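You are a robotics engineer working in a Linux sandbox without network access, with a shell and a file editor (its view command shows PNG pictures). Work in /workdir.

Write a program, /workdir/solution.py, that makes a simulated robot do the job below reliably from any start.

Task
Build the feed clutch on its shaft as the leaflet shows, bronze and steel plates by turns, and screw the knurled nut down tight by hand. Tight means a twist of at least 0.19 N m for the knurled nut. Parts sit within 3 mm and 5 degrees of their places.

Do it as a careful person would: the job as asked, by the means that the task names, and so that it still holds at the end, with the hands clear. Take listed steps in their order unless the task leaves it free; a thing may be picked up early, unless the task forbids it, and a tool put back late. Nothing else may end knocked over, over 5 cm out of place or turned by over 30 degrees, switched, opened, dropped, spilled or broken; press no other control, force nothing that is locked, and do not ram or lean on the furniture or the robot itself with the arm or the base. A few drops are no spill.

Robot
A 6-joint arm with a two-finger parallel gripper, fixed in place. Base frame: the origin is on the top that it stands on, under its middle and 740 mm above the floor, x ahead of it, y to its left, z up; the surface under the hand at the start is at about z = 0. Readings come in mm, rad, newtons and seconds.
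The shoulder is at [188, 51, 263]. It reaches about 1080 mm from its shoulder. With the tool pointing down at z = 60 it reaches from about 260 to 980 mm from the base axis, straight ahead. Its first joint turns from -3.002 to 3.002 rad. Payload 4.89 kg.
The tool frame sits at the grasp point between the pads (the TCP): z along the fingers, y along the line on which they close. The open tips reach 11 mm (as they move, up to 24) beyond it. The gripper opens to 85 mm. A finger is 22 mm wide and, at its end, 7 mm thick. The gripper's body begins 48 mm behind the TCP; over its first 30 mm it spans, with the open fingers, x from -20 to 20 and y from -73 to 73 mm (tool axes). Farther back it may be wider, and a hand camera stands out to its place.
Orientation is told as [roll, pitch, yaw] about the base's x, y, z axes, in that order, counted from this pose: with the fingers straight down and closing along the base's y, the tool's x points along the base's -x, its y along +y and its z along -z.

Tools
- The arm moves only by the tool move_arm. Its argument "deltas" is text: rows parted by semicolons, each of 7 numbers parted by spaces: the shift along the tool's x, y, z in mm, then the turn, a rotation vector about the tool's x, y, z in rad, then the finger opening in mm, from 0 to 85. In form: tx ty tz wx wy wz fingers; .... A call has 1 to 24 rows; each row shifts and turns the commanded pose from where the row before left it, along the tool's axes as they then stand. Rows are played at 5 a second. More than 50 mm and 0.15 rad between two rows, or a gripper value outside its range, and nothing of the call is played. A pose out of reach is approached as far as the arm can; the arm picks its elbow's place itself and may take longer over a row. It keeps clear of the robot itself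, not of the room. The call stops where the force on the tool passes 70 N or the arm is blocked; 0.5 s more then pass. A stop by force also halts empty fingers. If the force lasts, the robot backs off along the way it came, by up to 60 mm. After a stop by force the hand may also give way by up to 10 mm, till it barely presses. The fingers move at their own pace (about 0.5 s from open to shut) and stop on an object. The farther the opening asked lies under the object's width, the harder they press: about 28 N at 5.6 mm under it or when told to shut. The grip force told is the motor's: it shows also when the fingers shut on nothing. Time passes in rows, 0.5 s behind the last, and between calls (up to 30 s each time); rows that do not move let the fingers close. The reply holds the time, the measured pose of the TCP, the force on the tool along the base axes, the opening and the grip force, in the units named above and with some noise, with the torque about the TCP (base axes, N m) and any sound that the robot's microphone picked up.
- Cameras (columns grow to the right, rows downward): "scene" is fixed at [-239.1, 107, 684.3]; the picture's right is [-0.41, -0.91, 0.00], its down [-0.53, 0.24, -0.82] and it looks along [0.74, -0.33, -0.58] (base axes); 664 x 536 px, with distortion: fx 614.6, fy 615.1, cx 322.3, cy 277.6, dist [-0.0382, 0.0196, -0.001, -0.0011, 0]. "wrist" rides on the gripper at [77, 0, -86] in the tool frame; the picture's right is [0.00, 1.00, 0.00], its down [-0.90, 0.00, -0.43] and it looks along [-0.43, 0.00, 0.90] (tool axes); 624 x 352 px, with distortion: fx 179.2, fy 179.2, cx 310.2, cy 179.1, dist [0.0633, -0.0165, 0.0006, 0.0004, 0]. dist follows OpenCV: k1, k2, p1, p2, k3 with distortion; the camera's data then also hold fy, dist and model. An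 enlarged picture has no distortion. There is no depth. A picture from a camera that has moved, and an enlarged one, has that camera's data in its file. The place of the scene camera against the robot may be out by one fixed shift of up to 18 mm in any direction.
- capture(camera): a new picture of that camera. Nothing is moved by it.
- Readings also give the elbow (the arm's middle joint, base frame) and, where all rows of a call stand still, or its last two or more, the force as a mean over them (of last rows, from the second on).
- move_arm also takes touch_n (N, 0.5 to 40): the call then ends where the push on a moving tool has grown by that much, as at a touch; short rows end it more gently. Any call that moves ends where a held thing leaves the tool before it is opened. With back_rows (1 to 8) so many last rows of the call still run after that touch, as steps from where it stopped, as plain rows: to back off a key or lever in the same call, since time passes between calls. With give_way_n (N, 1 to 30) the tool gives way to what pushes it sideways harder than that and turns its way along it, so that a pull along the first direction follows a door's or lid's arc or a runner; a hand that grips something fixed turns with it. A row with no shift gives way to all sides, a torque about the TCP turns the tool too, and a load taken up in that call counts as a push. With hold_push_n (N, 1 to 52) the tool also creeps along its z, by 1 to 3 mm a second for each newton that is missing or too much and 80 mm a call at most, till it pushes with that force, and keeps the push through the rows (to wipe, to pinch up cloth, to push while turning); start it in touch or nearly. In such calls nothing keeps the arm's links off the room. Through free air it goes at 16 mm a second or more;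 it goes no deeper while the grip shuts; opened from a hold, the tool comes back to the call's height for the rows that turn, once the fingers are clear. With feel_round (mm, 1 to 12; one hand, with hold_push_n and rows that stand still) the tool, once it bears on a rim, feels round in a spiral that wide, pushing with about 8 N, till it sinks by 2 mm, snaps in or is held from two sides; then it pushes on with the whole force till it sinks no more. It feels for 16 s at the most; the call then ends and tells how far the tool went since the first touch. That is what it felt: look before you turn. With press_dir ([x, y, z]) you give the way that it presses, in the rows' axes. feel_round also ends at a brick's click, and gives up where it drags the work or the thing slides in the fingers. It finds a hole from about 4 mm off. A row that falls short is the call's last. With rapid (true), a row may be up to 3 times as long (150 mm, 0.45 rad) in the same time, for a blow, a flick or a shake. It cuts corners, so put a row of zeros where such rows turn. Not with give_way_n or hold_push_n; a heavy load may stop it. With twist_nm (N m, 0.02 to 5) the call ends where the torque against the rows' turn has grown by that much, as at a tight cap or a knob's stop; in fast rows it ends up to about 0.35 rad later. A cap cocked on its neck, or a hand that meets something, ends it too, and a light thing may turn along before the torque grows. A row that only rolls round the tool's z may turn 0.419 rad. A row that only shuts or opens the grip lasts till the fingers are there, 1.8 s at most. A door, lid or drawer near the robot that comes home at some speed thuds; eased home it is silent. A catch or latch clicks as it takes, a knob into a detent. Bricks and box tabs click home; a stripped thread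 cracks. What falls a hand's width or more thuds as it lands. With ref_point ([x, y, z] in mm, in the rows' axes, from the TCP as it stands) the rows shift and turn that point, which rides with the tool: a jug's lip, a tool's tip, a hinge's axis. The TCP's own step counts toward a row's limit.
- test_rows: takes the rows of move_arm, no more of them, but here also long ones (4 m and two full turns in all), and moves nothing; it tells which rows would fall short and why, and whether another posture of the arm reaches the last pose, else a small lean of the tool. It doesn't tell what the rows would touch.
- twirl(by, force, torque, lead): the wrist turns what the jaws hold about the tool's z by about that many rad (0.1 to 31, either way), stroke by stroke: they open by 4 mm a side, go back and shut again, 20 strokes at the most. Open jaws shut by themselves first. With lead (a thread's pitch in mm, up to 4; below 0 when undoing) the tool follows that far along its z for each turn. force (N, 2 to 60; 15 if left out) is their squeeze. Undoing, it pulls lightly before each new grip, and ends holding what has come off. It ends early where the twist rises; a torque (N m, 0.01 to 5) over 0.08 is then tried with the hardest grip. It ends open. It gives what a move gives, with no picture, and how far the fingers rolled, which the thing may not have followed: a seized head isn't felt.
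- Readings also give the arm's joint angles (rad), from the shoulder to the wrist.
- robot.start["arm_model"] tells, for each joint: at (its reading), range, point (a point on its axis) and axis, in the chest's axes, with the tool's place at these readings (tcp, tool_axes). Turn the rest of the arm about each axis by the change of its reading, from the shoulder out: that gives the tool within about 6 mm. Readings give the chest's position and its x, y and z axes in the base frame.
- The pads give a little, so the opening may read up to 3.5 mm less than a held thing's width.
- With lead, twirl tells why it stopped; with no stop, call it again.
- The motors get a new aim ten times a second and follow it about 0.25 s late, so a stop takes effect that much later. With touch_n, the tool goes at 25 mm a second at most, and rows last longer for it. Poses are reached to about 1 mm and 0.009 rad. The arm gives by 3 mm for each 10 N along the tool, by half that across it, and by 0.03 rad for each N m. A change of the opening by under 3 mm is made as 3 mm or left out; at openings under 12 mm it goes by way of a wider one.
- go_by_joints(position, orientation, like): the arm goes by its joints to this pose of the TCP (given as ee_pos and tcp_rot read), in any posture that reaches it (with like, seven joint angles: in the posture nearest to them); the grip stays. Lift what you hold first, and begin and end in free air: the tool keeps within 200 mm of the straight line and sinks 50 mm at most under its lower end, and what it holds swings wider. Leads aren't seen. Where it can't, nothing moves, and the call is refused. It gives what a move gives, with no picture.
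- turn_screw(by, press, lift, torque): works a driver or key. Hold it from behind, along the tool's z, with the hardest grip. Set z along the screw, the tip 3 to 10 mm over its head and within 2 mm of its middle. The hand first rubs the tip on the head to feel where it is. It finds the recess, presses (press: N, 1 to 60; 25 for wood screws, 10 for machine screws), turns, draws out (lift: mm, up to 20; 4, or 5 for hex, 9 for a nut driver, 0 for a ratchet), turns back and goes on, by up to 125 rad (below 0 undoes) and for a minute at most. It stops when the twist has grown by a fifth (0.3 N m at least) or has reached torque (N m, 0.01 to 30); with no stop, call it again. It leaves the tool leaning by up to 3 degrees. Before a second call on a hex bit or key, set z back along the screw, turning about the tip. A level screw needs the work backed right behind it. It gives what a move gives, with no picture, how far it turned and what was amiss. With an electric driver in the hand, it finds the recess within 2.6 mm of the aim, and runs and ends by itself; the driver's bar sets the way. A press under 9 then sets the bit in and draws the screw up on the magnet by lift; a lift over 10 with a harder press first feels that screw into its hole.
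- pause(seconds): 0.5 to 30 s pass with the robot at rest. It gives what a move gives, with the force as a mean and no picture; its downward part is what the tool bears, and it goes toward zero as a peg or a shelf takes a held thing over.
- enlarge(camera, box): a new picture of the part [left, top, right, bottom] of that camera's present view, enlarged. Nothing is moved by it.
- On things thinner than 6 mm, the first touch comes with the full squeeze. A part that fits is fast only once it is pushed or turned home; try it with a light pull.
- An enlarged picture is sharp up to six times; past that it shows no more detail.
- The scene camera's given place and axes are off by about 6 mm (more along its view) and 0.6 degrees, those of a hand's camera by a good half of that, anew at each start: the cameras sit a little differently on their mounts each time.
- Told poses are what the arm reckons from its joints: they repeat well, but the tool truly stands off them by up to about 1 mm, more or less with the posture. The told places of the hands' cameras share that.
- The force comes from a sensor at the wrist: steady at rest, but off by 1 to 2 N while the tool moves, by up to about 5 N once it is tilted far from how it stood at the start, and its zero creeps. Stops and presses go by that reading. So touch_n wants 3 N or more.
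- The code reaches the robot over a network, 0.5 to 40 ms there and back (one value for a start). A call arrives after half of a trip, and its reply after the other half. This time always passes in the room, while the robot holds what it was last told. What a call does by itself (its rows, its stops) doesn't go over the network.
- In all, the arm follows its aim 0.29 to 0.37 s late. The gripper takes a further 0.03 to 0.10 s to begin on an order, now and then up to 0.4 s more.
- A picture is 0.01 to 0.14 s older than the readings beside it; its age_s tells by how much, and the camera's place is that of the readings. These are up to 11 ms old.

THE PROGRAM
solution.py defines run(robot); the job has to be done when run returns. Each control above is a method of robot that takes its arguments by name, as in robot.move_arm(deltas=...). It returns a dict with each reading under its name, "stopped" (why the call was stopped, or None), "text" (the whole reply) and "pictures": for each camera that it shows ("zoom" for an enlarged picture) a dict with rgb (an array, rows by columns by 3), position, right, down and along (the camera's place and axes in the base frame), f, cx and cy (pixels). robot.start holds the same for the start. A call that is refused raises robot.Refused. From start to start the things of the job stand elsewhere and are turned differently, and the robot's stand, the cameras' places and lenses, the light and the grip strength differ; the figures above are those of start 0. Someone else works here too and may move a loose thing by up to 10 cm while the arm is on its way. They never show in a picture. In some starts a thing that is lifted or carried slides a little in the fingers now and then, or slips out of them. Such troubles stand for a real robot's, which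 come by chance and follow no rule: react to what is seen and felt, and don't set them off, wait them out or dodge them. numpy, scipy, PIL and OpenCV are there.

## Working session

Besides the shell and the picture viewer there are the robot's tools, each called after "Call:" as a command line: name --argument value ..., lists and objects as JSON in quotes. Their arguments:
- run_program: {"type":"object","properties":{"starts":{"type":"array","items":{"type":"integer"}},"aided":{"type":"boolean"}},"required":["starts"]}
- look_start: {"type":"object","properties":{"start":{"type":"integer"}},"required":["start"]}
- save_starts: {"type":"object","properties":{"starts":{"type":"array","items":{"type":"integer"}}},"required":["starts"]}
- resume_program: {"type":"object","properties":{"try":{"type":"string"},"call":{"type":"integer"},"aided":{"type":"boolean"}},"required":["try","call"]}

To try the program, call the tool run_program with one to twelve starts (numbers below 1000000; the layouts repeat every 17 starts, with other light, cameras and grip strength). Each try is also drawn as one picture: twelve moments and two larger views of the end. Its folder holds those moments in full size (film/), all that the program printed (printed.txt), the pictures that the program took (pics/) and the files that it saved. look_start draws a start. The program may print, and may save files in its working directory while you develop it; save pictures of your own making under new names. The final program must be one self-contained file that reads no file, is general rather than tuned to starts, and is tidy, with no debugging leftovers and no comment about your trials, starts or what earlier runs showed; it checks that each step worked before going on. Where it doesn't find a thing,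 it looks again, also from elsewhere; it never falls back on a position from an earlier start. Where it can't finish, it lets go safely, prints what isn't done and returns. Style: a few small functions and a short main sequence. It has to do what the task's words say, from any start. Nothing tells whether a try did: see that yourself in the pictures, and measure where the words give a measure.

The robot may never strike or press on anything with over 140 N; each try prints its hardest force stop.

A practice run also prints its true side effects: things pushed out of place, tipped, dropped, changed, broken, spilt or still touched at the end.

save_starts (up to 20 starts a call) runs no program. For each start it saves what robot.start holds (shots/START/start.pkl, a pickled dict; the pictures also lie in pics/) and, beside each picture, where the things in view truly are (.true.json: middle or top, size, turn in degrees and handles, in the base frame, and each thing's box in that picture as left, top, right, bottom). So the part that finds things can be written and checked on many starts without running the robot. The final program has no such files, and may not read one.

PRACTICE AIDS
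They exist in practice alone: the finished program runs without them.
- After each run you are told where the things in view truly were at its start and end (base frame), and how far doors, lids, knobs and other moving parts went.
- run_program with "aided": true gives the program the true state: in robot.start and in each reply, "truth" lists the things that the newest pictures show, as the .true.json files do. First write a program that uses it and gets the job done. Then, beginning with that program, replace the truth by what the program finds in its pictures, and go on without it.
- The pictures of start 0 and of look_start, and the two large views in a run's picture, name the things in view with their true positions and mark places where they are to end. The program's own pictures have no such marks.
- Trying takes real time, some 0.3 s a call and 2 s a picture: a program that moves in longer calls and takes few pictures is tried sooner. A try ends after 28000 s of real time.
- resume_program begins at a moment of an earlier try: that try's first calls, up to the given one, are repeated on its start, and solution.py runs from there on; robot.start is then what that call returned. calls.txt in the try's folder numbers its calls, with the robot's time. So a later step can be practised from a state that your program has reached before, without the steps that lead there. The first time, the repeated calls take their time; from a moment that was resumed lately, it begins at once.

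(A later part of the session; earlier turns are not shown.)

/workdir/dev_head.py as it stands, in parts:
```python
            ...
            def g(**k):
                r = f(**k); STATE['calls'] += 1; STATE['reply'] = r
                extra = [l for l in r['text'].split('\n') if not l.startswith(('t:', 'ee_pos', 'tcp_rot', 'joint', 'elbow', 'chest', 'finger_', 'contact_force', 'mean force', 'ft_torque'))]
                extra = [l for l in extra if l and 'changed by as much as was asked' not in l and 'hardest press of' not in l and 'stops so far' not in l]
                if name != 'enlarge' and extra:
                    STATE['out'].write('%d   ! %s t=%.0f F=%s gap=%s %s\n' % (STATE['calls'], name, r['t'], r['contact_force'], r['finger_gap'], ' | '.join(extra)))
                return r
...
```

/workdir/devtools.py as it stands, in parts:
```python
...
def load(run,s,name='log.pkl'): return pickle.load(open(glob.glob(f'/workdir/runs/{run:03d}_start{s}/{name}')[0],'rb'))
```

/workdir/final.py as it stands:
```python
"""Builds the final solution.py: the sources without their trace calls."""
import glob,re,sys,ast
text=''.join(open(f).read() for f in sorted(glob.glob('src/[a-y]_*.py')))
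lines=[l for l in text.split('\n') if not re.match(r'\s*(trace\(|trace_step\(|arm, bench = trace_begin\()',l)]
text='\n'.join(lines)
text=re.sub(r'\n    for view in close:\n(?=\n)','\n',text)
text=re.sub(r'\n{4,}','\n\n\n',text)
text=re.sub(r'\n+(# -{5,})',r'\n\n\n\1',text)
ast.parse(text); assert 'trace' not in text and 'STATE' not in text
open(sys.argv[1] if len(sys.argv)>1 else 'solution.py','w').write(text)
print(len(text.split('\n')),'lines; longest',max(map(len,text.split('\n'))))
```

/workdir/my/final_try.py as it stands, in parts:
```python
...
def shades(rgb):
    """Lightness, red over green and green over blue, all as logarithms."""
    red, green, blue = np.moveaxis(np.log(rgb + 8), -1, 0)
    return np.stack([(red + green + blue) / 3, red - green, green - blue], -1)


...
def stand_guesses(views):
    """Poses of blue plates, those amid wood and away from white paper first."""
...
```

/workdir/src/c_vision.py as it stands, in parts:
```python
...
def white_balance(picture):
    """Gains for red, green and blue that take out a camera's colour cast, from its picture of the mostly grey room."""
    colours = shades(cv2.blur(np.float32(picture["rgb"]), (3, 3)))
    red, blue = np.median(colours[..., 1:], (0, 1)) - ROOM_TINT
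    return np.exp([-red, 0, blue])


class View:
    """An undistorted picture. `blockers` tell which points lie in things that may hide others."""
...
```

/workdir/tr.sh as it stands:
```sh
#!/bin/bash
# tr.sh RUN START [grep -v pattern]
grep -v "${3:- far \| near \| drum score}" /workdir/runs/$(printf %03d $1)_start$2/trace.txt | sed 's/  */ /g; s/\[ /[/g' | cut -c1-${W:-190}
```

Call:
save_starts --starts '[140,141,142,143,144,145,146,147,148,149,150,151,152,153,154,155,156,157,158,159]'

```text
shots/140: start.pkl, pics/000_scene.true.json, pics/000_wrist.true.json
shots/141: start.pkl, pics/000_scene.true.json, pics/000_wrist.true.json
shots/142: start.pkl, pics/000_scene.true.json, pics/000_wrist.true.json
shots/143: start.pkl, pics/000_scene.true.json, pics/000_wrist.true.json
shots/144: start.pkl, pics/000_scene.true.json, pics/000_wrist.true.json
shots/145: start.pkl, pics/000_scene.true.json, pics/000_wrist.true.json
shots/146: start.pkl, pics/000_scene.true.json, pics/000_wrist.true.json
shots/147: start.pkl, pics/000_scene.true.json, pics/000_wrist.true.json
shots/148: start.pkl, pics/000_scene.true.json, pics/000_wrist.true.json
shots/149: start.pkl, pics/000_scene.true.json, pics/000_wrist.true.json
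shots/150: start.pkl, pics/000_scene.true.json, pics/000_wrist.true.json
shots/151: start.pkl, pics/000_scene.true.json, pics/000_wrist.true.json
shots/152: start.pkl, pics/000_scene.true.json, pics/000_wrist.true.json
shots/153: start.pkl, pics/000_scene.true.json, pics/000_wrist.true.json
shots/154: start.pkl, pics/000_scene.true.json, pics/000_wrist.true.json
shots/155: start.pkl, pics/000_scene.true.json, pics/000_wrist.true.json
shots/156: start.pkl, pics/000_scene.true.json, pics/000_wrist.true.json
shots/157: start.pkl, pics/000_scene.true.json, pics/000_wrist.true.json
shots/158: start.pkl, pics/000_scene.true.json, pics/000_wrist.true.json
shots/159: start.pkl, pics/000_scene.true.json, pics/000_wrist.true.json
```

Call:
save_starts --starts '[160,161,162,163,164,165,166,167,168,169,170,171,172,173,174,175,176,177,178,179]'

```text
shots/160: start.pkl, pics/000_scene.true.json, pics/000_wrist.true.json
shots/161: start.pkl, pics/000_scene.true.json, pics/000_wrist.true.json
shots/162: start.pkl, pics/000_scene.true.json, pics/000_wrist.true.json
shots/163: start.pkl, pics/000_scene.true.json, pics/000_wrist.true.json
shots/164: start.pkl, pics/000_scene.true.json, pics/000_wrist.true.json
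shots/165: start.pkl, pics/000_scene.true.json, pics/000_wrist.true.json
shots/166: start.pkl, pics/000_scene.true.json, pics/000_wrist.true.json
shots/167: start.pkl, pics/000_scene.true.json, pics/000_wrist.true.json
shots/168: start.pkl, pics/000_scene.true.json, pics/000_wrist.true.json
shots/169: start.pkl, pics/000_scene.true.json, pics/000_wrist.true.json
shots/170: start.pkl, pics/000_scene.true.json, pics/000_wrist.true.json
shots/171: start.pkl, pics/000_scene.true.json, pics/000_wrist.true.json
shots/172: start.pkl, pics/000_scene.true.json, pics/000_wrist.true.json
shots/173: start.pkl, pics/000_scene.true.json, pics/000_wrist.true.json
shots/174: start.pkl, pics/000_scene.true.json, pics/000_wrist.true.json
shots/175: start.pkl, pics/000_scene.true.json, pics/000_wrist.true.json
shots/176: start.pkl, pics/000_scene.true.json, pics/000_wrist.true.json
shots/177: start.pkl, pics/000_scene.true.json, pics/000_wrist.true.json
shots/178: start.pkl, pics/000_scene.true.json, pics/000_wrist.true.json
shots/179: start.pkl, pics/000_scene.true.json, pics/000_wrist.true.json
```

Call:
save_starts --starts '[180,181,182,183,184,185,186,187,188,189,190,191,192,193,194,195,196,197,198,199]'

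```text
shots/180: start.pkl, pics/000_scene.true.json, pics/000_wrist.true.json
shots/181: start.pkl, pics/000_scene.true.json, pics/000_wrist.true.json
shots/182: start.pkl, pics/000_scene.true.json, pics/000_wrist.true.json
shots/183: start.pkl, pics/000_scene.true.json, pics/000_wrist.true.json
shots/184: start.pkl, pics/000_scene.true.json, pics/000_wrist.true.json
shots/185: start.pkl, pics/000_scene.true.json, pics/000_wrist.true.json
shots/186: start.pkl, pics/000_scene.true.json, pics/000_wrist.true.json
shots/187: start.pkl, pics/000_scene.true.json, pics/000_wrist.true.json
shots/188: start.pkl, pics/000_scene.true.json, pics/000_wrist.true.json
shots/189: start.pkl, pics/000_scene.true.json, pics/000_wrist.true.json
shots/190: start.pkl, pics/000_scene.true.json, pics/000_wrist.true.json
shots/191: start.pkl, pics/000_scene.true.json, pics/000_wrist.true.json
shots/192: start.pkl, pics/000_scene.true.json, pics/000_wrist.true.json
shots/193: start.pkl, pics/000_scene.true.json, pics/000_wrist.true.json
shots/194: start.pkl, pics/000_scene.true.json, pics/000_wrist.true.json
shots/195: start.pkl, pics/000_scene.true.json, pics/000_wrist.true.json
shots/196: start.pkl, pics/000_scene.true.json, pics/000_wrist.true.json
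shots/197: start.pkl, pics/000_scene.true.json, pics/000_wrist.true.json
shots/198: start.pkl, pics/000_scene.true.json, pics/000_wrist.true.json
shots/199: start.pkl, pics/000_scene.true.json, pics/000_wrist.true.json
```

Call:
save_starts --starts '[200,201,202,203,204,205,206,207,208,209,210,211,212,213,214,215,216,217,218,219]'

```text
shots/200: start.pkl, pics/000_scene.true.json, pics/000_wrist.true.json
shots/201: start.pkl, pics/000_scene.true.json, pics/000_wrist.true.json
shots/202: start.pkl, pics/000_scene.true.json, pics/000_wrist.true.json
shots/203: start.pkl, pics/000_scene.true.json, pics/000_wrist.true.json
shots/204: start.pkl, pics/000_scene.true.json, pics/000_wrist.true.json
shots/205: start.pkl, pics/000_scene.true.json, pics/000_wrist.true.json
shots/206: start.pkl, pics/000_scene.true.json, pics/000_wrist.true.json
shots/207: start.pkl, pics/000_scene.true.json, pics/000_wrist.true.json
shots/208: start.pkl, pics/000_scene.true.json, pics/000_wrist.true.json
shots/209: start.pkl, pics/000_scene.true.json, pics/000_wrist.true.json
shots/210: start.pkl, pics/000_scene.true.json, pics/000_wrist.true.json
shots/211: start.pkl, pics/000_scene.true.json, pics/000_wrist.true.json
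shots/212: start.pkl, pics/000_scene.true.json, pics/000_wrist.true.json
shots/213: start.pkl, pics/000_scene.true.json, pics/000_wrist.true.json
shots/214: start.pkl, pics/000_scene.true.json, pics/000_wrist.true.json
shots/215: start.pkl, pics/000_scene.true.json, pics/000_wrist.true.json
shots/216: start.pkl, pics/000_scene.true.json, pics/000_wrist.true.json
shots/217: start.pkl, pics/000_scene.true.json, pics/000_wrist.true.json
shots/218: start.pkl, pics/000_scene.true.json, pics/000_wrist.true.json
shots/219: start.pkl, pics/000_scene.true.json, pics/000_wrist.true.json
```

```bash
cd /workdir && python3 final.py my/final_v2.py && cat > t45.py <<'E'
import glob,cv2,numpy as np,pickle,sys,json
from multiprocessing import Pool
sys.path.insert(0,'my')
import final_v2 as S
STANDS={}
def feats(rgb):
    f=np.float32(rgb); c=S.shades(cv2.blur(f,(3,3))); g=f.mean(2)
    noise=np.median(np.abs(g-cv2.GaussianBlur(g,(0,0),1.5)))/np.median(g)
    e1=np.percentile(np.abs(cv2.Laplacian(cv2.GaussianBlur(g,(0,0),0.6),-1)),99.5); e2=np.percentile(np.abs(cv2.Laplacian(cv2.GaussianBlur(g,(0,0),2),-1)),99.5)
    m=np.median(c,(0,1)); w=c[...,1]+c[...,2]
    return dict(warm=m[1]+m[2],green=m[2]-m[1],light=m[0],noise=100*noise,sharp=e1/e2,sat=np.percentile(w,97)-m[1]-m[2],clip=100*(f.max(2)>253).mean(),span=np.percentile(c[...,0],90)-np.percentile(c[...,0],30))
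def one(s):
    st=pickle.load(open(f'shots/{s}/start.pkl','rb'))
    G=S.stand_guesses([S.View(p,S.white_balance(p)) for p in st['pictures'].values()])
    return s,feats(st['pictures']['wrist']['rgb']),[g[:2,3].round() for g in G[:2]],st['pictures']['wrist']['f']
if __name__=='__main__':
    R=Pool(4).map(one,range(100,220)); pickle.dump(R,open('my/scan.pkl','wb'))
    old=[feats(cv2.imread(f)[...,::-1]) for f in glob.glob('runs/04[049]_*/pics/000_wrist.png')+glob.glob('runs/050_*/pics/000_wrist.png')]
    for k in R[0][1]:
        o=sorted(R,key=lambda r:r[1][k]); v=[x[k] for x in old]
        print(k,'tried %.2f..%.2f'%(min(v),max(v)),'| low',[(r[0],round(float(r[1][k]),2)) for r in o[:3]],'high',[(r[0],round(float(r[1][k]),2)) for r in o[-3:]])
    for L in range(17):
        P=np.array([r[2][0] if r[2] else (0,0) for r in R if r[0]%17==L]); m=np.median(P,0)
        print(L,m,'max dev',np.linalg.norm(P-m,axis=1).max().round(),end=' ; ')
E
time python3 t45.py
```

```text
1731 lines; longest 120
warm tried -0.16..0.23 | low [(188, -0.19), (148, -0.09), (120, -0.03)] high [(183, 0.22), (198, 0.23), (217, 0.25)]
green tried -0.05..0.07 | low [(187, -0.03), (135, -0.03), (131, -0.03)] high [(157, 0.07), (140, 0.07), (148, 0.07)]
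light tried 4.48..5.04 | low [(202, 4.41), (162, 4.47), (120, 4.49)] high [(124, 4.96), (125, 4.99), (127, 5.0)]
noise tried 0.55..2.09 | low [(113, 0.48), (180, 0.52), (146, 0.53)] high [(128, 1.88), (148, 1.95), (132, 2.02)]
sharp tried 3.27..7.48 | low [(106, 2.92), (197, 3.09), (143, 3.27)] high [(130, 7.38), (121, 7.38), (174, 7.78)]
sat tried 0.43..0.50 | low [(134, 0.41), (185, 0.44), (160, 0.44)] high [(219, 0.5), (110, 0.51), (166, 0.51)]
clip tried 0.00..3.97 | low [(100, 0.0), (101, 0.0), (102, 0.0)] high [(196, 1.19), (219, 1.67), (124, 5.28)]
span tried 0.64..0.95 | low [(185, 0.56), (134, 0.56), (117, 0.58)] high [(203, 0.89), (115, 0.92), (149, 0.94)]
0 [ 514. -278.] max dev 8.0 ; 1 [ 562. -326.] max dev 8.0 ; 2 [ 568. -326.] max dev 12.0 ; 3 [ 562. -326.] max dev 8.0 ; 4 [ 514. -272.] max dev 8.0 ; 5 [ 460. -332.] max dev 13.0 ; 6 [ 562. -326.] max dev 8.0 ; 7 [ 562. -326.] max dev 19.0 ; 8 [ 622. -284.] max dev 12.0 ; 9 [ 616. -278.] max dev 24.0 ; 10 [ 568. -326.] max dev 13.0 ; 11 [ 514. -278.] max dev 19.0 ; 12 [ 562. -284.] max dev 19.0 ; 13 [ 520. -278.] max dev 590.0 ; 14 [ 466. -326.] max dev 569.0 ; 15 [250. 205.] max dev 323.0 ; 16 [ 562. -326.] max dev 8.0 ; 
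real	0m33.411s
user	1m2.554s
sys	0m1.119s
```

```bash
cd /workdir && python3 - <<'E'
import pickle,numpy as np
R=pickle.load(open('my/scan.pkl','rb'))
for L in (13,14,15):
    P=np.array([r[2][0] if r[2] else (0,0) for r in R if r[0]%17==L]); m=np.median(P,0)
    for r in R:
        if r[0]%17==L and (not r[2] or np.linalg.norm(r[2][0]-m)>30): print(L,r[0],r[2],m,{k:round(float(v),2) for k,v in r[1].items()})
E
cat summ.py | head -40
```

```text
13 115 [] [ 520. -278.] {'warm': 0.16, 'green': 0.05, 'light': 4.73, 'noise': 0.66, 'sharp': 5.86, 'sat': 0.48, 'clip': 0.04, 'span': 0.92}
14 201 [] [ 466. -326.] {'warm': 0.1, 'green': 0.02, 'light': 4.74, 'noise': 0.81, 'sharp': 4.16, 'sat': 0.45, 'clip': 0.0, 'span': 0.69}
15 100 [] [250. 205.] {'warm': 0.12, 'green': 0.02, 'light': 4.74, 'noise': 0.96, 'sharp': 3.58, 'sat': 0.45, 'clip': 0.0, 'span': 0.84}
15 151 [] [250. 205.] {'warm': 0.12, 'green': 0.01, 'light': 4.56, 'noise': 1.15, 'sharp': 4.54, 'sat': 0.48, 'clip': 0.0, 'span': 0.81}
15 202 [] [250. 205.] {'warm': 0.18, 'green': 0.05, 'light': 4.41, 'noise': 1.01, 'sharp': 4.57, 'sat': 0.49, 'clip': 0.0, 'span': 0.76}
import sys,glob,re,os
run=int(sys.argv[1]); verbose=len(sys.argv)>2
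for d in sorted(glob.glob(f'runs/{run:03d}_start*'),key=lambda d:int(d.split('start')[1])):
    L=open(d+'/trace.txt').read().split('\n'); P=open(d+'/printed.txt').read().strip().split('\n')
    lo={}
    for l in L:
        m=re.match(r'(\d+) (far|near|held|seated|drum) score=([\d.]+)(?: part=(\w+ \w+))?',l)
        if m and float(m[3])<.42: lo.setdefault(m[2],[]).append('%s:%s%s'%(m[1],(m[4] or '').replace('clutch ','').replace('splined ','')[:5],m[3][1:]))
    ev=[l.split()[0]+':'+l.split('why=')[1].replace('the ','')[:40] for l in L if ' setback ' in l]
    n=lambda w: sum(w in l for l in L)
    print(d.split('start')[1],'OK' if 'is built' in P[-1] else 'FAIL','tamps',n('at=None'),'press',n(' pressed '),'put',n(' put '),'thud',n('thud'),'leant',n('leant'),L[-2],[l.split(' ',2)[2] for l in L if ' tight ' in l],ev[:9],{k:' '.join(v[:8]) for k,v in lo.items()})
```

Call:
run_program --starts '[70,188,217,202,124,106,197,134,185,132,115,201]'

```text
start 70: the program ran to its end; ended at 817 s after 477 calls; force stops 0; side effects: none; picture: runs/057_start70/film.png
truly, at the start (base frame, mm): thrust ring middle [939.0, -321.0, 26.0], turned -159.0 degrees; clutch drum middle [948.0, -397.0, 24.0], turned 99.0 degrees; splined hub middle [706.0, -353.0, 35.0], turned 66.0 degrees; lugged bronze plate middle [875.0, -153.0, 26.0], turned -175.0 degrees; splined steel plate middle [444.0, -150.0, 26.0], turned -160.0 degrees; lugged bronze plate middle [789.0, -185.0, 26.0], turned -167.0 degrees; splined steel plate middle [353.0, -154.0, 26.0], turned -126.0 degrees; lugged bronze plate middle [703.0, -218.0, 26.0], turned -159.0 degrees; splined steel plate middle [261.0, -158.0, 26.0], turned -92.0 degrees; lugged bronze plate middle [907.0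, -237.0, 26.0], turned -151.0 degrees; splined steel plate middle [448.0, -240.0, 26.0], turned -58.0 degrees; lugged bronze plate middle [821.0, -270.0, 26.0], turned -143.0 degrees; pressure plate middle [333.0, -243.0, 21.0], turned -47.0 degrees; clutch spring middle [235.0, -320.0, 26.0], turned 93.0 degrees; spring collar middle [452.0, -330.0, 27.0], turned -177.0 degrees; knurled nut middle [306.0, -528.0, 7.0], turned 126.0 degrees
truly, at the end (base frame, mm): clutch drum middle [570.0, -325.0, 62.0], turned 90.0 degrees; lugged bronze plate middle [571.0, -325.0, 79.0], turned 178.0 degrees; lugged bronze plate middle [570.0, -325.0, 67.0], turned 179.0 degrees; lugged bronze plate middle [570.0, -326.0, 54.0], turned 178.0 degrees; lugged bronze plate middle [570.0, -325.0, 73.0], turned 177.0 degrees; lugged bronze plate middle [571.0, -325.0, 60.0], turned 178.0 degrees; pressure plate middle [570.0, -325.0, 88.0], turned -3.0 degrees; clutch spring middle [569.0, -324.0, 106.0], turned 131.0 degrees; spring collar middle [570.0, -325.0, 120.0], turned -160.0 degrees; knurled nut middle [570.0, -325.0, 130.0], turned 155.0 degrees; leaflet middle [626.0, -571.0, 133.0], turned 180.0 degrees; parts board middle [356.0, -239.0, 14.0], turned -177.0 degrees; parts board middle [819.0, -265.0, 14.0], turned -159.0 degrees
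Setback: the bronze plate slipped out of the fingers.
Setback: the steel plate slipped out of the fingers.
Setback: the steel plate slipped out of the fingers.
Setback: the pressure plate slipped out of the fingers.
Setback: the spring collar slipped out of the fingers.
The clutch is built and its nut is tight.

start 188: the program ran to its end; ended at 820 s after 462 calls; force stops 0; side effects: none; picture: runs/057_start188/film.png
truly, at the start (base frame, mm): thrust ring middle [863.0, -459.0, 26.0], turned 172.0 degrees; clutch drum middle [699.0, -448.0, 38.0], turned -30.0 degrees; splined hub middle [989.0, -435.0, 21.0], turned -84.0 degrees; lugged bronze plate middle [888.0, -281.0, 26.0], turned 156.0 degrees; splined steel plate middle [391.0, -152.0, 26.0], turned -166.0 degrees; lugged bronze plate middle [797.0, -268.0, 26.0], turned 164.0 degrees; splined steel plate middle [299.0, -148.0, 26.0], turned -132.0 degrees; lugged bronze plate middle [706.0, -255.0, 26.0], turned 172.0 degrees; splined steel plate middle [207.0, -143.0, 26.0], turned -98.0 degrees; lugged bronze plate middle [875.0, -370.0, 26.0], turned 180.0 degrees; splined steel plate middle [387.0, -242.0, 26.0], turned -64.0 degrees; lugged bronze plate middle [784.0, -357.0, 26.0], turned -172.0 degrees; pressure plate middle [298.0, -291.0, 21.0], turned -52.0 degrees; clutch spring middle [178.0, -314.0, 26.0], turned -116.0 degrees; spring collar middle [382.0, -332.0, 27.0], turned 177.0 degrees; knurled nut middle [271.0, -376.0, 14.0], turned -99.0 degrees
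truly, at the end (base frame, mm): clutch drum middle [570.0, -325.0, 62.0], turned 0.0 degrees; lugged bronze plate middle [570.0, -325.0, 79.0], turned 179.0 degrees; lugged bronze plate middle [570.0, -325.0, 67.0], turned 179.0 degrees; lugged bronze plate middle [570.0, -325.0, 54.0], turned 180.0 degrees; lugged bronze plate middle [570.0, -326.0, 73.0], turned -180.0 degrees; lugged bronze plate middle [571.0, -324.0, 60.0], turned 177.0 degrees; pressure plate middle [570.0, -325.0, 88.0], turned 2.0 degrees; clutch spring middle [569.0, -326.0, 106.0], turned -61.0 degrees; spring collar middle [570.0, -325.0, 120.0], turned -164.0 degrees; knurled nut middle [570.0, -325.0, 130.0], turned -51.0 degrees; parts board middle [785.0, -352.0, 14.0], turned 172.0 degrees; leaflet middle [586.0, -628.0, 133.0], turned -179.0 degrees; parts board middle [295.0, -232.0, 14.0], turned 177.0 degrees
Setback: the steel plate slipped out of the fingers.
Setback: the pressure plate slipped out of the fingers.
The clutch is built and its nut is tight.

start 217: the program ran to its end; ended at 706 s after 386 calls; force stops 0; side effects: none; picture: runs/057_start217/film.png
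truly, at the start (base frame, mm): thrust ring middle [848.0, -412.0, 26.0], turned 178.0 degrees; clutch drum middle [738.0, -127.0, 24.0], turned 154.0 degrees; splined hub middle [505.0, -365.0, 21.0], turned -134.0 degrees; lugged bronze plate middle [854.0, -232.0, 26.0], turned 162.0 degrees; splined steel plate middle [352.0, -227.0, 26.0], turned -169.0 degrees; lugged bronze plate middle [763.0, -229.0, 26.0], turned 170.0 degrees; splined steel plate middle [261.0, -217.0, 26.0], turned -135.0 degrees; lugged bronze plate middle [671.0, -225.0, 26.0], turned 178.0 degrees; splined steel plate middle [169.0, -208.0, 26.0], turned -101.0 degrees; lugged bronze plate middle [851.0, -322.0, 26.0], turned -174.0 degrees; splined steel plate middle [343.0, -316.0, 26.0], turned -67.0 degrees; lugged bronze plate middle [759.0, -319.0, 26.0], turned -166.0 degrees; pressure plate middle [251.0, -307.0, 21.0], turned 174.0 degrees; clutch spring middle [448.0, -271.0, 18.0], turned 48.0 degrees; spring collar middle [334.0, -406.0, 27.0], turned 174.0 degrees; knurled nut middle [262.0, -380.0, 21.0], turned -177.0 degrees
truly, at the end (base frame, mm): clutch drum middle [520.0, -275.0, 62.0], turned 90.0 degrees; lugged bronze plate middle [520.0, -276.0, 79.0], turned 179.0 degrees; lugged bronze plate middle [520.0, -276.0, 66.0], turned 179.0 degrees; lugged bronze plate middle [520.0, -275.0, 54.0], turned 178.0 degrees; splined steel plate middle [520.0, -275.0, 76.0], turned -123.0 degrees; lugged bronze plate middle [520.0, -275.0, 73.0], turned 178.0 degrees; lugged bronze plate middle [520.0, -275.0, 60.0], turned 178.0 degrees; pressure plate middle [520.0, -275.0, 88.0], turned -124.0 degrees; clutch spring middle [519.0, -276.0, 105.0], turned 45.0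 degrees; spring collar middle [520.0, -276.0, 119.0], turned 177.0 degrees; knurled nut middle [520.0, -275.0, 130.0], turned -147.0 degrees; leaflet middle [520.0, -564.0, 133.0], turned 180.0 degrees; parts board middle [759.0, -314.0, 14.0], turned 178.0 degrees; parts board middle [252.0, -302.0, 14.0], turned 174.0 degrees
The clutch is built and its nut is tight.

start 202: the program ran to its end; ended at 870 s after 673 calls; force stops 0; side effects: none; picture: runs/057_start202/film.png
truly, at the start (base frame, mm): thrust ring middle [116.0, 545.0, 26.0], turned -45.0 degrees; clutch drum middle [325.0, 274.0, 24.0], turned 112.0 degrees; splined hub middle [-72.0, 317.0, 21.0], turned 31.0 degrees; lugged bronze plate middle [-12.0, 418.0, 26.0], turned -61.0 degrees; splined steel plate middle [319.0, -52.0, 26.0], turned -3.0 degrees; lugged bronze plate middle [53.0, 353.0, 26.0], turned -53.0 degrees; splined steel plate middle [405.0, -83.0, 26.0], turned 31.0 degrees; lugged bronze plate middle [118.0, 288.0, 26.0], turned -45.0 degrees; splined steel plate middle [492.0, -115.0, 26.0], turned 65.0 degrees; lugged bronze plate middle [52.0, 481.0, 26.0], turned -37.0 degrees; splined steel plate middle [350.0, 33.0, 26.0], turned 99.0 degrees; lugged bronze plate middle [117.0, 416.0, 26.0], turned -29.0 degrees; pressure plate middle [436.0, 1.0, 21.0], turned -20.0 degrees; clutch spring middle [240.0, 141.0, 18.0], turned 4.0 degrees; spring collar middle [381.0, 117.0, 27.0], turned -20.0 degrees; knurled nut middle [496.0, 53.0, 21.0], turned -103.0 degrees
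truly, at the end (base frame, mm): clutch drum middle [251.0, 208.0, 62.0], turned 134.0 degrees; lugged bronze plate middle [252.0, 208.0, 73.0], turned -46.0 degrees; lugged bronze plate middle [251.0, 208.0, 60.0], turned -134.0 degrees; lugged bronze plate middle [252.0, 209.0, 54.0], turned -43.0 degrees; lugged bronze plate middle [251.0, 208.0, 79.0], turned -46.0 degrees; lugged bronze plate middle [251.0, 208.0, 66.0], turned -46.0 degrees; pressure plate middle [251.0, 208.0, 88.0], turned 18.0 degrees; clutch spring middle [736.0, 242.0, 16.0], turned 41.0 degrees; spring collar middle [381.0, 117.0, 27.0], turned -20.0 degrees; knurled nut middle [496.0, 53.0, 21.0], turned -103.0 degrees; parts board middle [114.0, 413.0, 14.0], turned -45.0 degrees
Setback: the clutch spring slipped out of the fingers.
Setback: the clutch spring slipped out of the fingers.
Setback: the clutch spring is nowhere to be seen.
Setback: the clutch spring is no longer where it was seen.
Setback: the clutch spring is no longer where it was seen.
Setback: the clutch spring is nowhere to be seen.
Setback: the clutch spring is no longer where it was seen.
Setback: the clutch spring is no longer where it was seen.
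Setback: the clutch spring is nowhere to be seen.
Setback: the clutch spring is nowhere to be seen.
Not done: fit the clutch spring, fit the spring collar, fit the knurled nut, tighten the knurled nut.

start 124: the program ran to its end; ended at 753 s after 438 calls; force stops 0; side effects: none; picture: runs/057_start124/film.png
truly, at the start (base frame, mm): thrust ring middle [862.0, -325.0, 26.0], turned -157.0 degrees; clutch drum middle [658.0, -313.0, 38.0], turned -157.0 degrees; splined hub middle [594.0, -379.0, 21.0], turned -15.0 degrees; lugged bronze plate middle [792.0, -159.0, 26.0], turned -173.0 degrees; splined steel plate middle [307.0, -274.0, 26.0], turned -160.0 degrees; lugged bronze plate middle [707.0, -195.0, 26.0], turned -165.0 degrees; splined steel plate middle [216.0, -279.0, 26.0], turned -126.0 degrees; lugged bronze plate middle [623.0, -230.0, 26.0], turned -157.0 degrees; splined steel plate middle [124.0, -283.0, 26.0], turned -92.0 degrees; lugged bronze plate middle [827.0, -242.0, 26.0], turned -149.0 degrees; splined steel plate middle [312.0, -364.0, 26.0], turned -58.0 degrees; lugged bronze plate middle [742.0, -278.0, 26.0], turned -141.0 degrees; pressure plate middle [175.0, -372.0, 21.0], turned -133.0 degrees; clutch spring middle [230.0, -188.0, 12.0], turned -31.0 degrees; spring collar middle [317.0, -454.0, 27.0], turned -177.0 degrees; knurled nut middle [210.0, -487.0, 21.0], turned -167.0 degrees
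truly, at the end (base frame, mm): clutch drum middle [470.0, -325.0, 62.0], turned -90.0 degrees; lugged bronze plate middle [470.0, -325.0, 73.0], turned 180.0 degrees; lugged bronze plate middle [470.0, -325.0, 60.0], turned 180.0 degrees; lugged bronze plate middle [470.0, -325.0, 54.0], turned 179.0 degrees; lugged bronze plate middle [469.0, -325.0, 79.0], turned 180.0 degrees; lugged bronze plate middle [470.0, -325.0, 66.0], turned 180.0 degrees; pressure plate middle [470.0, -325.0, 87.0], turned -61.0 degrees; clutch spring middle [470.0, -325.0, 105.0], turned -9.0 degrees; spring collar middle [470.0, -325.0, 119.0], turned -162.0 degrees; knurled nut middle [470.0, -325.0, 130.0], turned -135.0 degrees; leaflet middle [470.0, -614.0, 133.0], turned 180.0 degrees; parts board middle [220.0, -364.0, 14.0], turned -177.0 degrees; parts board middle [740.0, -273.0, 14.0], turned -157.0 degrees
Setback: the clutch drum slipped out of the fingers.
Setback: the steel plate slipped out of the fingers.
Setback: the steel plate slipped out of the fingers.
The clutch is built and its nut is tight.

start 106: the program ran to its end; ended at 897 s after 685 calls; force stops 0; side effects: none; picture: runs/057_start106/film.png
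truly, at the start (base frame, mm): thrust ring middle [877.0, -358.0, 26.0], turned -177.0 degrees; clutch drum middle [884.0, -484.0, 24.0], turned 125.0 degrees; splined hub middle [557.0, -389.0, 21.0], turned 165.0 degrees; lugged bronze plate middle [867.0, -178.0, 26.0], turned 167.0 degrees; splined steel plate middle [396.0, -182.0, 26.0], turned 180.0 degrees; lugged bronze plate middle [775.0, -183.0, 26.0], turned 175.0 degrees; splined steel plate middle [308.0, -155.0, 26.0], turned -146.0 degrees; lugged bronze plate middle [684.0, -188.0, 26.0], turned -177.0 degrees; splined steel plate middle [220.0, -128.0, 26.0], turned -112.0 degrees; lugged bronze plate middle [872.0, -268.0, 26.0], turned -169.0 degrees; splined steel plate middle [369.0, -268.0, 26.0], turned -78.0 degrees; lugged bronze plate middle [780.0, -273.0, 26.0], turned -161.0 degrees; pressure plate middle [209.0, -266.0, 21.0], turned 69.0 degrees; clutch spring middle [120.0, -227.0, 12.0], turned 95.0 degrees; spring collar middle [343.0, -354.0, 27.0], turned 163.0 degrees; knurled nut middle [238.0, -475.0, 7.0], turned -165.0 degrees
truly, at the end (base frame, mm): clutch drum middle [520.0, -275.0, 62.0], turned 96.0 degrees; lugged bronze plate middle [520.0, -275.0, 79.0], turned 96.0 degrees; lugged bronze plate middle [520.0, -275.0, 66.0], turned -177.0 degrees; lugged bronze plate middle [520.0, -275.0, 54.0], turned -177.0 degrees; lugged bronze plate middle [520.0, -276.0, 73.0], turned -174.0 degrees; lugged bronze plate middle [520.0, -275.0, 60.0], turned -174.0 degrees; pressure plate middle [520.0, -275.0, 87.0], turned 125.0 degrees; clutch spring middle [120.0, -227.0, 12.0], turned 95.0 degrees; spring collar middle [344.0, -354.0, 27.0], turned 163.0 degrees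; knurled nut middle [238.0, -475.0, 7.0], turned -165.0 degrees; parts board middle [284.0, -237.0, 14.0], turned 163.0 degrees; white oil tube middle [-36.0, -322.0, 3.0]; white tube end middle [-11.0, -216.0, 6.0], turned -180.0 degrees; white tube end middle [-61.0, -216.0, 6.0], turned 180.0 degrees; orange oil tube middle [-128.0, -322.0, 3.0]; orange tube end middle [-103.0, -216.0, 6.0], turned -180.0 degrees
Setback: the clutch drum has moved.
Setback: the splined hub slipped out of the fingers.
Setback: the fingers met something on the way to the clutch spring.
Setback: the fingers met something on the way to the clutch spring.
Setback: the clutch spring is nowhere to be seen.
Setback: the fingers met something on the way to the clutch spring.
Setback: the fingers met something on the way to the clutch spring.
Setback: the clutch spring is nowhere to be seen.
Setback: the fingers met something on the way to the clutch spring.
Setback: the fingers met something on the way to the clutch spring.
Setback: the clutch spring is nowhere to be seen.
Setback: the fingers met something on the way to the clutch spring.
Not done: fit the clutch spring, fit the spring collar, fit the knurled nut, tighten the knurled nut.

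start 197: the program ran to its end; ended at 907 s after 519 calls; force stops 0; side effects: none; picture: runs/057_start197/film.png
truly, at the start (base frame, mm): thrust ring middle [894.0, -330.0, 26.0], turned -168.0 degrees; clutch drum middle [711.0, -381.0, 38.0], turned -51.0 degrees; splined hub middle [996.0, -342.0, 21.0], turned -83.0 degrees; lugged bronze plate middle [857.0, -154.0, 26.0], turned 176.0 degrees; splined steel plate middle [463.0, -187.0, 26.0], turned -164.0 degrees; lugged bronze plate middle [767.0, -173.0, 26.0], turned -176.0 degrees; splined steel plate middle [371.0, -185.0, 26.0], turned -130.0 degrees; lugged bronze plate middle [677.0, -192.0, 26.0], turned -168.0 degrees; splined steel plate middle [279.0, -184.0, 26.0], turned -96.0 degrees; lugged bronze plate middle [875.0, -242.0, 26.0], turned -160.0 degrees; splined steel plate middle [462.0, -277.0, 26.0], turned -62.0 degrees; lugged bronze plate middle [785.0, -261.0, 26.0], turned -152.0 degrees; pressure plate middle [370.0, -275.0, 21.0], turned 179.0 degrees; clutch spring middle [306.0, -311.0, 26.0], turned 129.0 degrees; spring collar middle [461.0, -367.0, 27.0], turned 179.0 degrees; knurled nut middle [343.0, -407.0, 17.0], turned 169.0 degrees
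truly, at the end (base frame, mm): clutch drum middle [570.0, -325.0, 62.0], turned -85.0 degrees; lugged bronze plate middle [570.0, -326.0, 79.0], turned -174.0 degrees; lugged bronze plate middle [570.0, -326.0, 66.0], turned -173.0 degrees; lugged bronze plate middle [569.0, -325.0, 54.0], turned -175.0 degrees; lugged bronze plate middle [570.0, -325.0, 73.0], turned -173.0 degrees; lugged bronze plate middle [570.0, -325.0, 60.0], turned -174.0 degrees; pressure plate middle [570.0, -325.0, 88.0], turned -116.0 degrees; clutch spring middle [570.0, -324.0, 106.0], turned 162.0 degrees; spring collar middle [570.0, -326.0, 120.0], turned -161.0 degrees; knurled nut middle [570.0, -325.0, 130.0], turned -152.0 degrees; parts board middle [369.0, -270.0, 14.0], turned 179.0 degrees; leaflet middle [460.0, -610.0, 133.0], turned 179.0 degrees; parts board middle [784.0, -256.0, 14.0], turned -168.0 degrees
Setback: the thrust ring is not to be made out in the fingers.
Setback: the fingers did not close on the steel plate.
The clutch is built and its nut is tight.

start 134: the program ran to its end; ended at 791 s after 443 calls; force stops 0; side effects: none; picture: runs/057_start134/film.png
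truly, at the start (base frame, mm): thrust ring middle [116.0, 545.0, 26.0], turned -45.0 degrees; clutch drum middle [325.0, 274.0, 24.0], turned 112.0 degrees; splined hub middle [-72.0, 317.0, 21.0], turned 31.0 degrees; lugged bronze plate middle [-12.0, 418.0, 26.0], turned -61.0 degrees; splined steel plate middle [319.0, -52.0, 26.0], turned -3.0 degrees; lugged bronze plate middle [53.0, 353.0, 26.0], turned -53.0 degrees; splined steel plate middle [405.0, -83.0, 26.0], turned 31.0 degrees; lugged bronze plate middle [118.0, 288.0, 26.0], turned -45.0 degrees; splined steel plate middle [492.0, -115.0, 26.0], turned 65.0 degrees; lugged bronze plate middle [52.0, 481.0, 26.0], turned -37.0 degrees; splined steel plate middle [350.0, 33.0, 26.0], turned 99.0 degrees; lugged bronze plate middle [117.0, 416.0, 26.0], turned -29.0 degrees; pressure plate middle [436.0, 1.0, 21.0], turned -20.0 degrees; clutch spring middle [240.0, 141.0, 18.0], turned 4.0 degrees; spring collar middle [381.0, 118.0, 27.0], turned -20.0 degrees; knurled nut middle [496.0, 53.0, 21.0], turned -103.0 degrees
truly, at the end (base frame, mm): clutch drum middle [251.0, 208.0, 62.0], turned 136.0 degrees; lugged bronze plate middle [251.0, 208.0, 73.0], turned -133.0 degrees; lugged bronze plate middle [251.0, 209.0, 60.0], turned -42.0 degrees; lugged bronze plate middle [251.0, 208.0, 54.0], turned -41.0 degrees; splined steel plate middle [251.0, 208.0, 76.0], turned 135.0 degrees; lugged bronze plate middle [251.0, 208.0, 79.0], turned -43.0 degrees; lugged bronze plate middle [252.0, 208.0, 66.0], turned -134.0 degrees; pressure plate middle [251.0, 208.0, 88.0], turned 19.0 degrees; clutch spring middle [250.0, 209.0, 106.0], turned 44.0 degrees; spring collar middle [251.0, 209.0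, 120.0], turned 2.0 degrees; knurled nut middle [251.0, 209.0, 130.0], turned -101.0 degrees; leaflet middle [460.0, 419.0, 133.0], turned -46.0 degrees; parts board middle [114.0, 413.0, 14.0], turned -45.0 degrees; parts board middle [434.0, -3.0, 14.0], turned -20.0 degrees
Setback: the fingers did not close on the splined hub.
Setback: the bronze plate slipped out of the fingers.
Setback: the knurled nut slipped out of the fingers.
The clutch is built and its nut is tight.

start 185: the program ran to its end; ended at 674 s after 383 calls; force stops 0; side effects: none; picture: runs/057_start185/film.png
truly, at the start (base frame, mm): thrust ring middle [116.0, 545.0, 26.0], turned -45.0 degrees; clutch drum middle [325.0, 274.0, 24.0], turned 112.0 degrees; splined hub middle [-72.0, 317.0, 21.0], turned 31.0 degrees; lugged bronze plate middle [-12.0, 418.0, 26.0], turned -61.0 degrees; splined steel plate middle [319.0, -52.0, 26.0], turned -3.0 degrees; lugged bronze plate middle [53.0, 353.0, 26.0], turned -53.0 degrees; splined steel plate middle [405.0, -83.0, 26.0], turned 31.0 degrees; lugged bronze plate middle [118.0, 288.0, 26.0], turned -45.0 degrees; splined steel plate middle [492.0, -115.0, 26.0], turned 65.0 degrees; lugged bronze plate middle [52.0, 481.0, 26.0], turned -37.0 degrees; splined steel plate middle [350.0, 33.0, 26.0], turned 99.0 degrees; lugged bronze plate middle [117.0, 416.0, 26.0], turned -29.0 degrees; pressure plate middle [436.0, 1.0, 21.0], turned -20.0 degrees; clutch spring middle [240.0, 141.0, 18.0], turned 4.0 degrees; spring collar middle [381.0, 117.0, 27.0], turned -20.0 degrees; knurled nut middle [496.0, 53.0, 21.0], turned -103.0 degrees
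truly, at the end (base frame, mm): clutch drum middle [251.0, 208.0, 62.0], turned 134.0 degrees; lugged bronze plate middle [252.0, 208.0, 73.0], turned -137.0 degrees; lugged bronze plate middle [251.0, 208.0, 60.0], turned -135.0 degrees; lugged bronze plate middle [252.0, 208.0, 54.0], turned -43.0 degrees; splined steel plate middle [252.0, 209.0, 76.0], turned 135.0 degrees; lugged bronze plate middle [251.0, 208.0, 79.0], turned -46.0 degrees; lugged bronze plate middle [251.0, 208.0, 66.0], turned -47.0 degrees; pressure plate middle [251.0, 208.0, 87.0], turned 13.0 degrees; clutch spring middle [250.0, 209.0, 105.0], turned 46.0 degrees; spring collar middle [251.0, 208.0, 119.0], turned -1.0 degrees; knurled nut middle [251.0, 209.0, 130.0], turned -73.0 degrees; leaflet middle [460.0, 419.0, 133.0], turned -46.0 degrees; parts board middle [114.0, 413.0, 14.0], turned -45.0 degrees; parts board middle [434.0, -3.0, 14.0], turned -20.0 degrees
The clutch is built and its nut is tight.

start 132: the program ran to its end; ended at 708 s after 387 calls; force stops 0; side effects: none; picture: runs/057_start132/film.png
truly, at the start (base frame, mm): thrust ring middle [848.0, -412.0, 26.0], turned 178.0 degrees; clutch drum middle [738.0, -127.0, 24.0], turned 154.0 degrees; splined hub middle [505.0, -365.0, 21.0], turned -134.0 degrees; lugged bronze plate middle [854.0, -232.0, 26.0], turned 162.0 degrees; splined steel plate middle [352.0, -227.0, 26.0], turned -169.0 degrees; lugged bronze plate middle [763.0, -229.0, 26.0], turned 170.0 degrees; splined steel plate middle [261.0, -217.0, 26.0], turned -135.0 degrees; lugged bronze plate middle [671.0, -225.0, 26.0], turned 178.0 degrees; splined steel plate middle [169.0, -208.0, 26.0], turned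 -101.0 degrees; lugged bronze plate middle [851.0, -322.0, 26.0], turned -174.0 degrees; splined steel plate middle [343.0, -316.0, 26.0], turned -67.0 degrees; lugged bronze plate middle [759.0, -319.0, 26.0], turned -166.0 degrees; pressure plate middle [251.0, -307.0, 21.0], turned 174.0 degrees; clutch spring middle [448.0, -271.0, 18.0], turned 48.0 degrees; spring collar middle [334.0, -406.0, 27.0], turned 174.0 degrees; knurled nut middle [262.0, -380.0, 21.0], turned -177.0 degrees
truly, at the end (base frame, mm): clutch drum middle [520.0, -275.0, 62.0], turned 94.0 degrees; lugged bronze plate middle [520.0, -275.0, 79.0], turned 94.0 degrees; lugged bronze plate middle [521.0, -275.0, 66.0], turned -175.0 degrees; lugged bronze plate middle [520.0, -276.0, 54.0], turned -177.0 degrees; lugged bronze plate middle [520.0, -275.0, 73.0], turned -177.0 degrees; lugged bronze plate middle [520.0, -274.0, 60.0], turned -176.0 degrees; pressure plate middle [520.0, -275.0, 88.0], turned -120.0 degrees; clutch spring middle [519.0, -274.0, 106.0], turned -30.0 degrees; spring collar middle [520.0, -275.0, 120.0], turned -151.0 degrees; knurled nut middle [520.0, -275.0, 130.0], turned -128.0 degrees; leaflet middle [520.0, -564.0, 133.0], turned 180.0 degrees; parts board middle [759.0, -314.0, 14.0], turned 178.0 degrees; parts board middle [252.0, -302.0, 14.0], turned 174.0 degrees
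The clutch is built and its nut is tight.

start 115: the program ran to its end; ended at 756 s after 429 calls; force stops 0; side effects: none; picture: runs/057_start115/film.png
truly, at the start (base frame, mm): thrust ring middle [848.0, -412.0, 26.0], turned 178.0 degrees; clutch drum middle [738.0, -127.0, 24.0], turned 154.0 degrees; splined hub middle [505.0, -365.0, 21.0], turned -134.0 degrees; lugged bronze plate middle [854.0, -232.0, 26.0], turned 162.0 degrees; splined steel plate middle [352.0, -227.0, 26.0], turned -169.0 degrees; lugged bronze plate middle [763.0, -229.0, 26.0], turned 170.0 degrees; splined steel plate middle [261.0, -217.0, 26.0], turned -135.0 degrees; lugged bronze plate middle [671.0, -225.0, 26.0], turned 178.0 degrees; splined steel plate middle [169.0, -208.0, 26.0], turned -101.0 degrees; lugged bronze plate middle [851.0, -322.0, 26.0], turned -174.0 degrees; splined steel plate middle [343.0, -316.0, 26.0], turned -67.0 degrees; lugged bronze plate middle [759.0, -319.0, 26.0], turned -166.0 degrees; pressure plate middle [251.0, -307.0, 21.0], turned 174.0 degrees; clutch spring middle [448.0, -271.0, 18.0], turned 48.0 degrees; spring collar middle [334.0, -406.0, 27.0], turned 174.0 degrees; knurled nut middle [262.0, -380.0, 21.0], turned -177.0 degrees
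truly, at the end (base frame, mm): clutch drum middle [520.0, -275.0, 62.0], turned 180.0 degrees; lugged bronze plate middle [520.0, -276.0, 79.0], turned 180.0 degrees; lugged bronze plate middle [520.0, -275.0, 66.0], turned 177.0 degrees; lugged bronze plate middle [520.0, -276.0, 54.0], turned 178.0 degrees; splined steel plate middle [520.0, -275.0, 76.0], turned -123.0 degrees; lugged bronze plate middle [520.0, -275.0, 73.0], turned 88.0 degrees; lugged bronze plate middle [520.0, -275.0, 60.0], turned 177.0 degrees; pressure plate middle [520.0, -275.0, 87.0], turned -122.0 degrees; clutch spring middle [519.0, -275.0, 105.0], turned 44.0 degrees; spring collar middle [521.0, -275.0, 119.0], turned -152.0 degrees; knurled nut middle [520.0, -275.0, 130.0], turned -145.0 degrees; leaflet middle [520.0, -564.0, 133.0], turned 180.0 degrees; parts board middle [759.0, -314.0, 14.0], turned 178.0 degrees; parts board middle [252.0, -302.0, 14.0], turned 174.0 degrees
Setback: the clutch drum slipped out of the fingers.
Setback: the bronze plate slipped out of the fingers.
The clutch is built and its nut is tight.

start 201: the program ran to its end; ended at 730 s after 404 calls; force stops 0; side effects: none; picture: runs/057_start201/film.png
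truly, at the start (base frame, mm): clutch drum middle [891.0, -246.0, 24.0], turned -118.0 degrees; lugged bronze plate middle [774.0, -238.0, 26.0], turned 163.0 degrees; splined steel plate middle [297.0, -257.0, 26.0], turned -159.0 degrees; lugged bronze plate middle [682.0, -237.0, 26.0], turned 171.0 degrees; splined steel plate middle [206.0, -263.0, 26.0], turned -125.0 degrees; splined steel plate middle [114.0, -270.0, 26.0], turned -91.0 degrees; lugged bronze plate middle [773.0, -328.0, 26.0], turned -173.0 degrees; splined steel plate middle [304.0, -346.0, 26.0], turned -57.0 degrees; lugged bronze plate middle [681.0, -327.0, 26.0], turned -165.0 degrees; pressure plate middle [192.0, -358.0, 21.0], turned 48.0 degrees; clutch spring middle [399.0, -366.0, 18.0], turned 1.0 degrees; spring collar middle [310.0, -436.0, 27.0], turned -176.0 degrees; knurled nut middle [164.0, -499.0, 14.0], turned 67.0 degrees; leaflet middle [428.0, -609.0, 133.0], turned -178.0 degrees; parts board middle [212.0, -348.0, 14.0], turned -176.0 degrees
truly, at the end (base frame, mm): clutch drum middle [470.0, -325.0, 62.0], turned -179.0 degrees; lugged bronze plate middle [471.0, -326.0, 79.0], turned 90.0 degrees; lugged bronze plate middle [470.0, -326.0, 66.0], turned 179.0 degrees; lugged bronze plate middle [470.0, -325.0, 54.0], turned 178.0 degrees; splined steel plate middle [470.0, -325.0, 76.0], turned -62.0 degrees; lugged bronze plate middle [470.0, -325.0, 73.0], turned 179.0 degrees; lugged bronze plate middle [470.0, -325.0, 60.0], turned 179.0 degrees; pressure plate middle [471.0, -325.0, 88.0], turned 120.0 degrees; clutch spring middle [470.0, -325.0, 106.0], turned 44.0 degrees; spring collar middle [471.0, -325.0, 120.0], turned -138.0 degrees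; knurled nut middle [470.0, -325.0, 130.0], turned 110.0 degrees; leaflet middle [428.0, -609.0, 133.0], turned -178.0 degrees; parts board middle [681.0, -322.0, 14.0], turned 179.0 degrees; parts board middle [212.0, -348.0, 14.0], turned -176.0 degrees
The clutch is built and its nut is tight.
```

```bash
cd /workdir && W=170 ./tr.sh 57 202 zzz | grep -A40 'part=pressure plate.*off=' | tail -38 | cut -c1-150; echo ----; W=170 ./tr.sh 57 106 zzz | grep -A22 'part=pressure plate.*off=' | tail -20| cut -c1-150
```

```text
322 gripped gap=31.60 off=[0.28 -0.97 0.81] lean=48.00
324 ! move_arm t=448 F=[0.0, -0.4, 1.2] gap=0.0 stopped in row 4: the held thing left the tool; the commanded pose is now the measured one
325 setback why=the clutch spring slipped out of the fingers
330 survey missing=[]
332 far score=0.68 part=clutch spring [259.2 103.5 15.5] yaw 124.3 tilt 84.9
335 near score=0.56 part=clutch spring [260. 103.1 15.3] yaw 123.9 tilt 86.2
338 gripped gap=31.60 off=[-0. -0.56 -0.26] lean=32.00
340 ! move_arm t=475 F=[0.4, -0.4, 1.0] gap=0.0 heard: thud | stopped in row 9: the held thing left the tool; the commanded pose is now the measured o
341 setback why=the clutch spring slipped out of the fingers
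386 survey missing=['clutch spring']
386 setback why=the clutch spring is nowhere to be seen
389 seated score=0.21 part=clutch spring [250.1 208.4 96.6] yaw 135.1 tilt 1.5 off=[-0.92 0.02 2.93]
391 seated score=0.20 part=clutch spring [250.7 208.9 94.8] yaw 134.5 tilt 1.5 off=[-0.38 0.49 1.1 ]
393 seated score=0.14 part=clutch spring [251.1 208.3 94. ] yaw 134.6 tilt 0.1 off=[0.02 -0.04 0.34]
430 survey missing=[]
432 far score=0.00 part=clutch spring [744.3 233.7 15.7] yaw -44.1 tilt 83.9
432 setback why=the clutch spring is no longer where it was seen
437 survey missing=[]
439 far score=0.00 part=clutch spring [731.1 250.1 14.3] yaw 116.9 tilt 71.0
439 setback why=the clutch spring is no longer where it was seen
482 survey missing=['clutch spring']
482 setback why=the clutch spring is nowhere to be seen
485 seated score=0.17 part=clutch spring [251. 208.4 93.8] yaw 134.7 tilt 0.2 off=[-0.05 0.04 0.1 ]
488 seated score=0.14 part=clutch spring [251. 208.3 93.9] yaw 134.9 tilt 0.2 off=[-0.06 -0.02 0.23]
491 seated score=0.14 part=clutch spring [251.1 208.4 95.4] yaw 134.8 tilt 0.2 off=[-0.01 0.08 1.66]
534 survey missing=[]
536 far score=0.00 part=clutch spring [729.7 250.6 15.3] yaw 127.3 tilt 82.8
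536 setback why=the clutch spring is no longer where it was seen
574 survey missing=[]
576 far score=0.00 part=clutch spring [729.6 250.7 15.4] yaw 126.6 tilt 82.5
576 setback why=the clutch spring is no longer where it was seen
617 survey missing=['clutch spring']
617 setback why=the clutch spring is nowhere to be seen
620 seated score=0.22 part=clutch spring [252. 208.5 96.7] yaw 134.9 tilt 0.5 off=[0.91 0.17 2.97]
622 seated score=0.12 part=clutch spring [251.1 208.4 94.3] yaw 134.7 tilt 0.1 off=[0.04 0. 0.62]
624 seated score=0.20 part=clutch spring [251. 208.4 94.1] yaw 135.0 tilt 0.2 off=[-0.09 0.04 0.35]
671 survey missing=['clutch spring']
671 setback why=the clutch spring is nowhere to be seen
----
348 setback why=the fingers met something on the way to the clutch spring
356 survey missing=[]
358 far score=0.59 part=clutch spring [121.4 -228.1 0. ] yaw 3.0 tilt 0.0
360 near score=0.56 part=clutch spring [121.2 -227.9 0. ] yaw 10.1 tilt 0.0
363 setback why=the fingers met something on the way to the clutch spring
403 survey missing=['clutch spring']
403 setback why=the clutch spring is nowhere to be seen
406 seated score=0.14 part=clutch spring [521. -275.8 93.4] yaw 180.0 tilt 0.1 off=[-0.04 -0.01 -0.27]
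408 seated score=0.15 part=clutch spring [521.1 -275.9 94. ] yaw -179.9 tilt 0.3 off=[0.08 -0.07 0.34]
410 seated score=0.15 part=clutch spring [521. -275.8 93.1] yaw -180.0 tilt 0.1 off=[-0.04 0. -0.59]
460 survey missing=[]
463 far score=0.47 part=clutch spring [120.5 -227.8 0. ] yaw 2.3 tilt 0.0
465 near score=0.48 part=clutch spring [122.2 -228.7 0. ] yaw 1.2 tilt 0.0
468 setback why=the fingers met something on the way to the clutch spring
473 survey missing=[]
475 far score=0.48 part=clutch spring [115.8 -224. 2.4] yaw 141.4 tilt 15.8
477 near score=0.37 part=clutch spring [121.6 -228.3 0. ] yaw -0.7 tilt 0.0
480 setback why=the fingers met something on the way to the clutch spring
522 survey missing=['clutch spring']
522 setback why=the clutch spring is nowhere to be seen
```

```bash
cd /workdir && cat show.py simstate.py | head -70
```

```text
from devtools import *
KINDS={k.name:k for k in ORDER}
def entries(run,s): return load(run,s)
def view_of(d): return unslim(d,gap=d.get('gap',85))
def show(run,s,tags,lo=0,hi=10**6,cols=3,size=None,gain=1.4,raw=False):
    ims=[]
    for tag,d,x,call in load(run,s):
        if tag in tags and lo<=call<=hi and d is not None:
            v=view_of(d)
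            if 'fits' in x: x=dict(zip(('score','part'),max(x['fits'],key=lambda f:f[0])))
            if 'part' in x and x['part'] and not raw: ims.append(overlay(v,KINDS[x['part'][0]].shape,x['part'][1],gain,'%d %s %.2f'%(call,tag,x.get('score',0))))
            else: ims.append(overlay(v,RING,pose((0,0,9999)),gain,'%d %s'%(call,tag)))
    mont(ims[:24],'my/a.png',min(cols,len(ims)),size)
if __name__=='__main__':
    a=sys.argv; o=dict(x.split('=') for x in a[4:])
    c=int(o.get('cols',3))
    show(int(a[1]),int(a[2]),a[3].split(','),int(o.get('lo',0)),int(o.get('hi',1e6)),c,(468,262) if c>3 else None,float(o.get('gain',1.4)),'raw' in o)
from show import *
exec(open('dev_head.py').read().split('STATE = {}')[0])
import core
core.trace=lambda *a,**k:None
class A(Arm):
    def __init__(s): s.played=[]; s.failures=[]
    def play(s,tools,**o):
        s.played+=list(tools); s.tool=s.aim=tools[-1]; return True
def state(run,s,call):
    S=[x for t,_,x,c in load(run,s) if t=='state' and c<=call][-1]
    b=Bench(); a=A()
    for k,v in S['bench'].items(): setattr(b,k,thaw(v))
    for k,v in S['arm'].items():
        if k!='lens': setattr(a,k,thaw(v))
    if not isinstance(b.fallen,set): b.fallen=set()
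    return a,b
```

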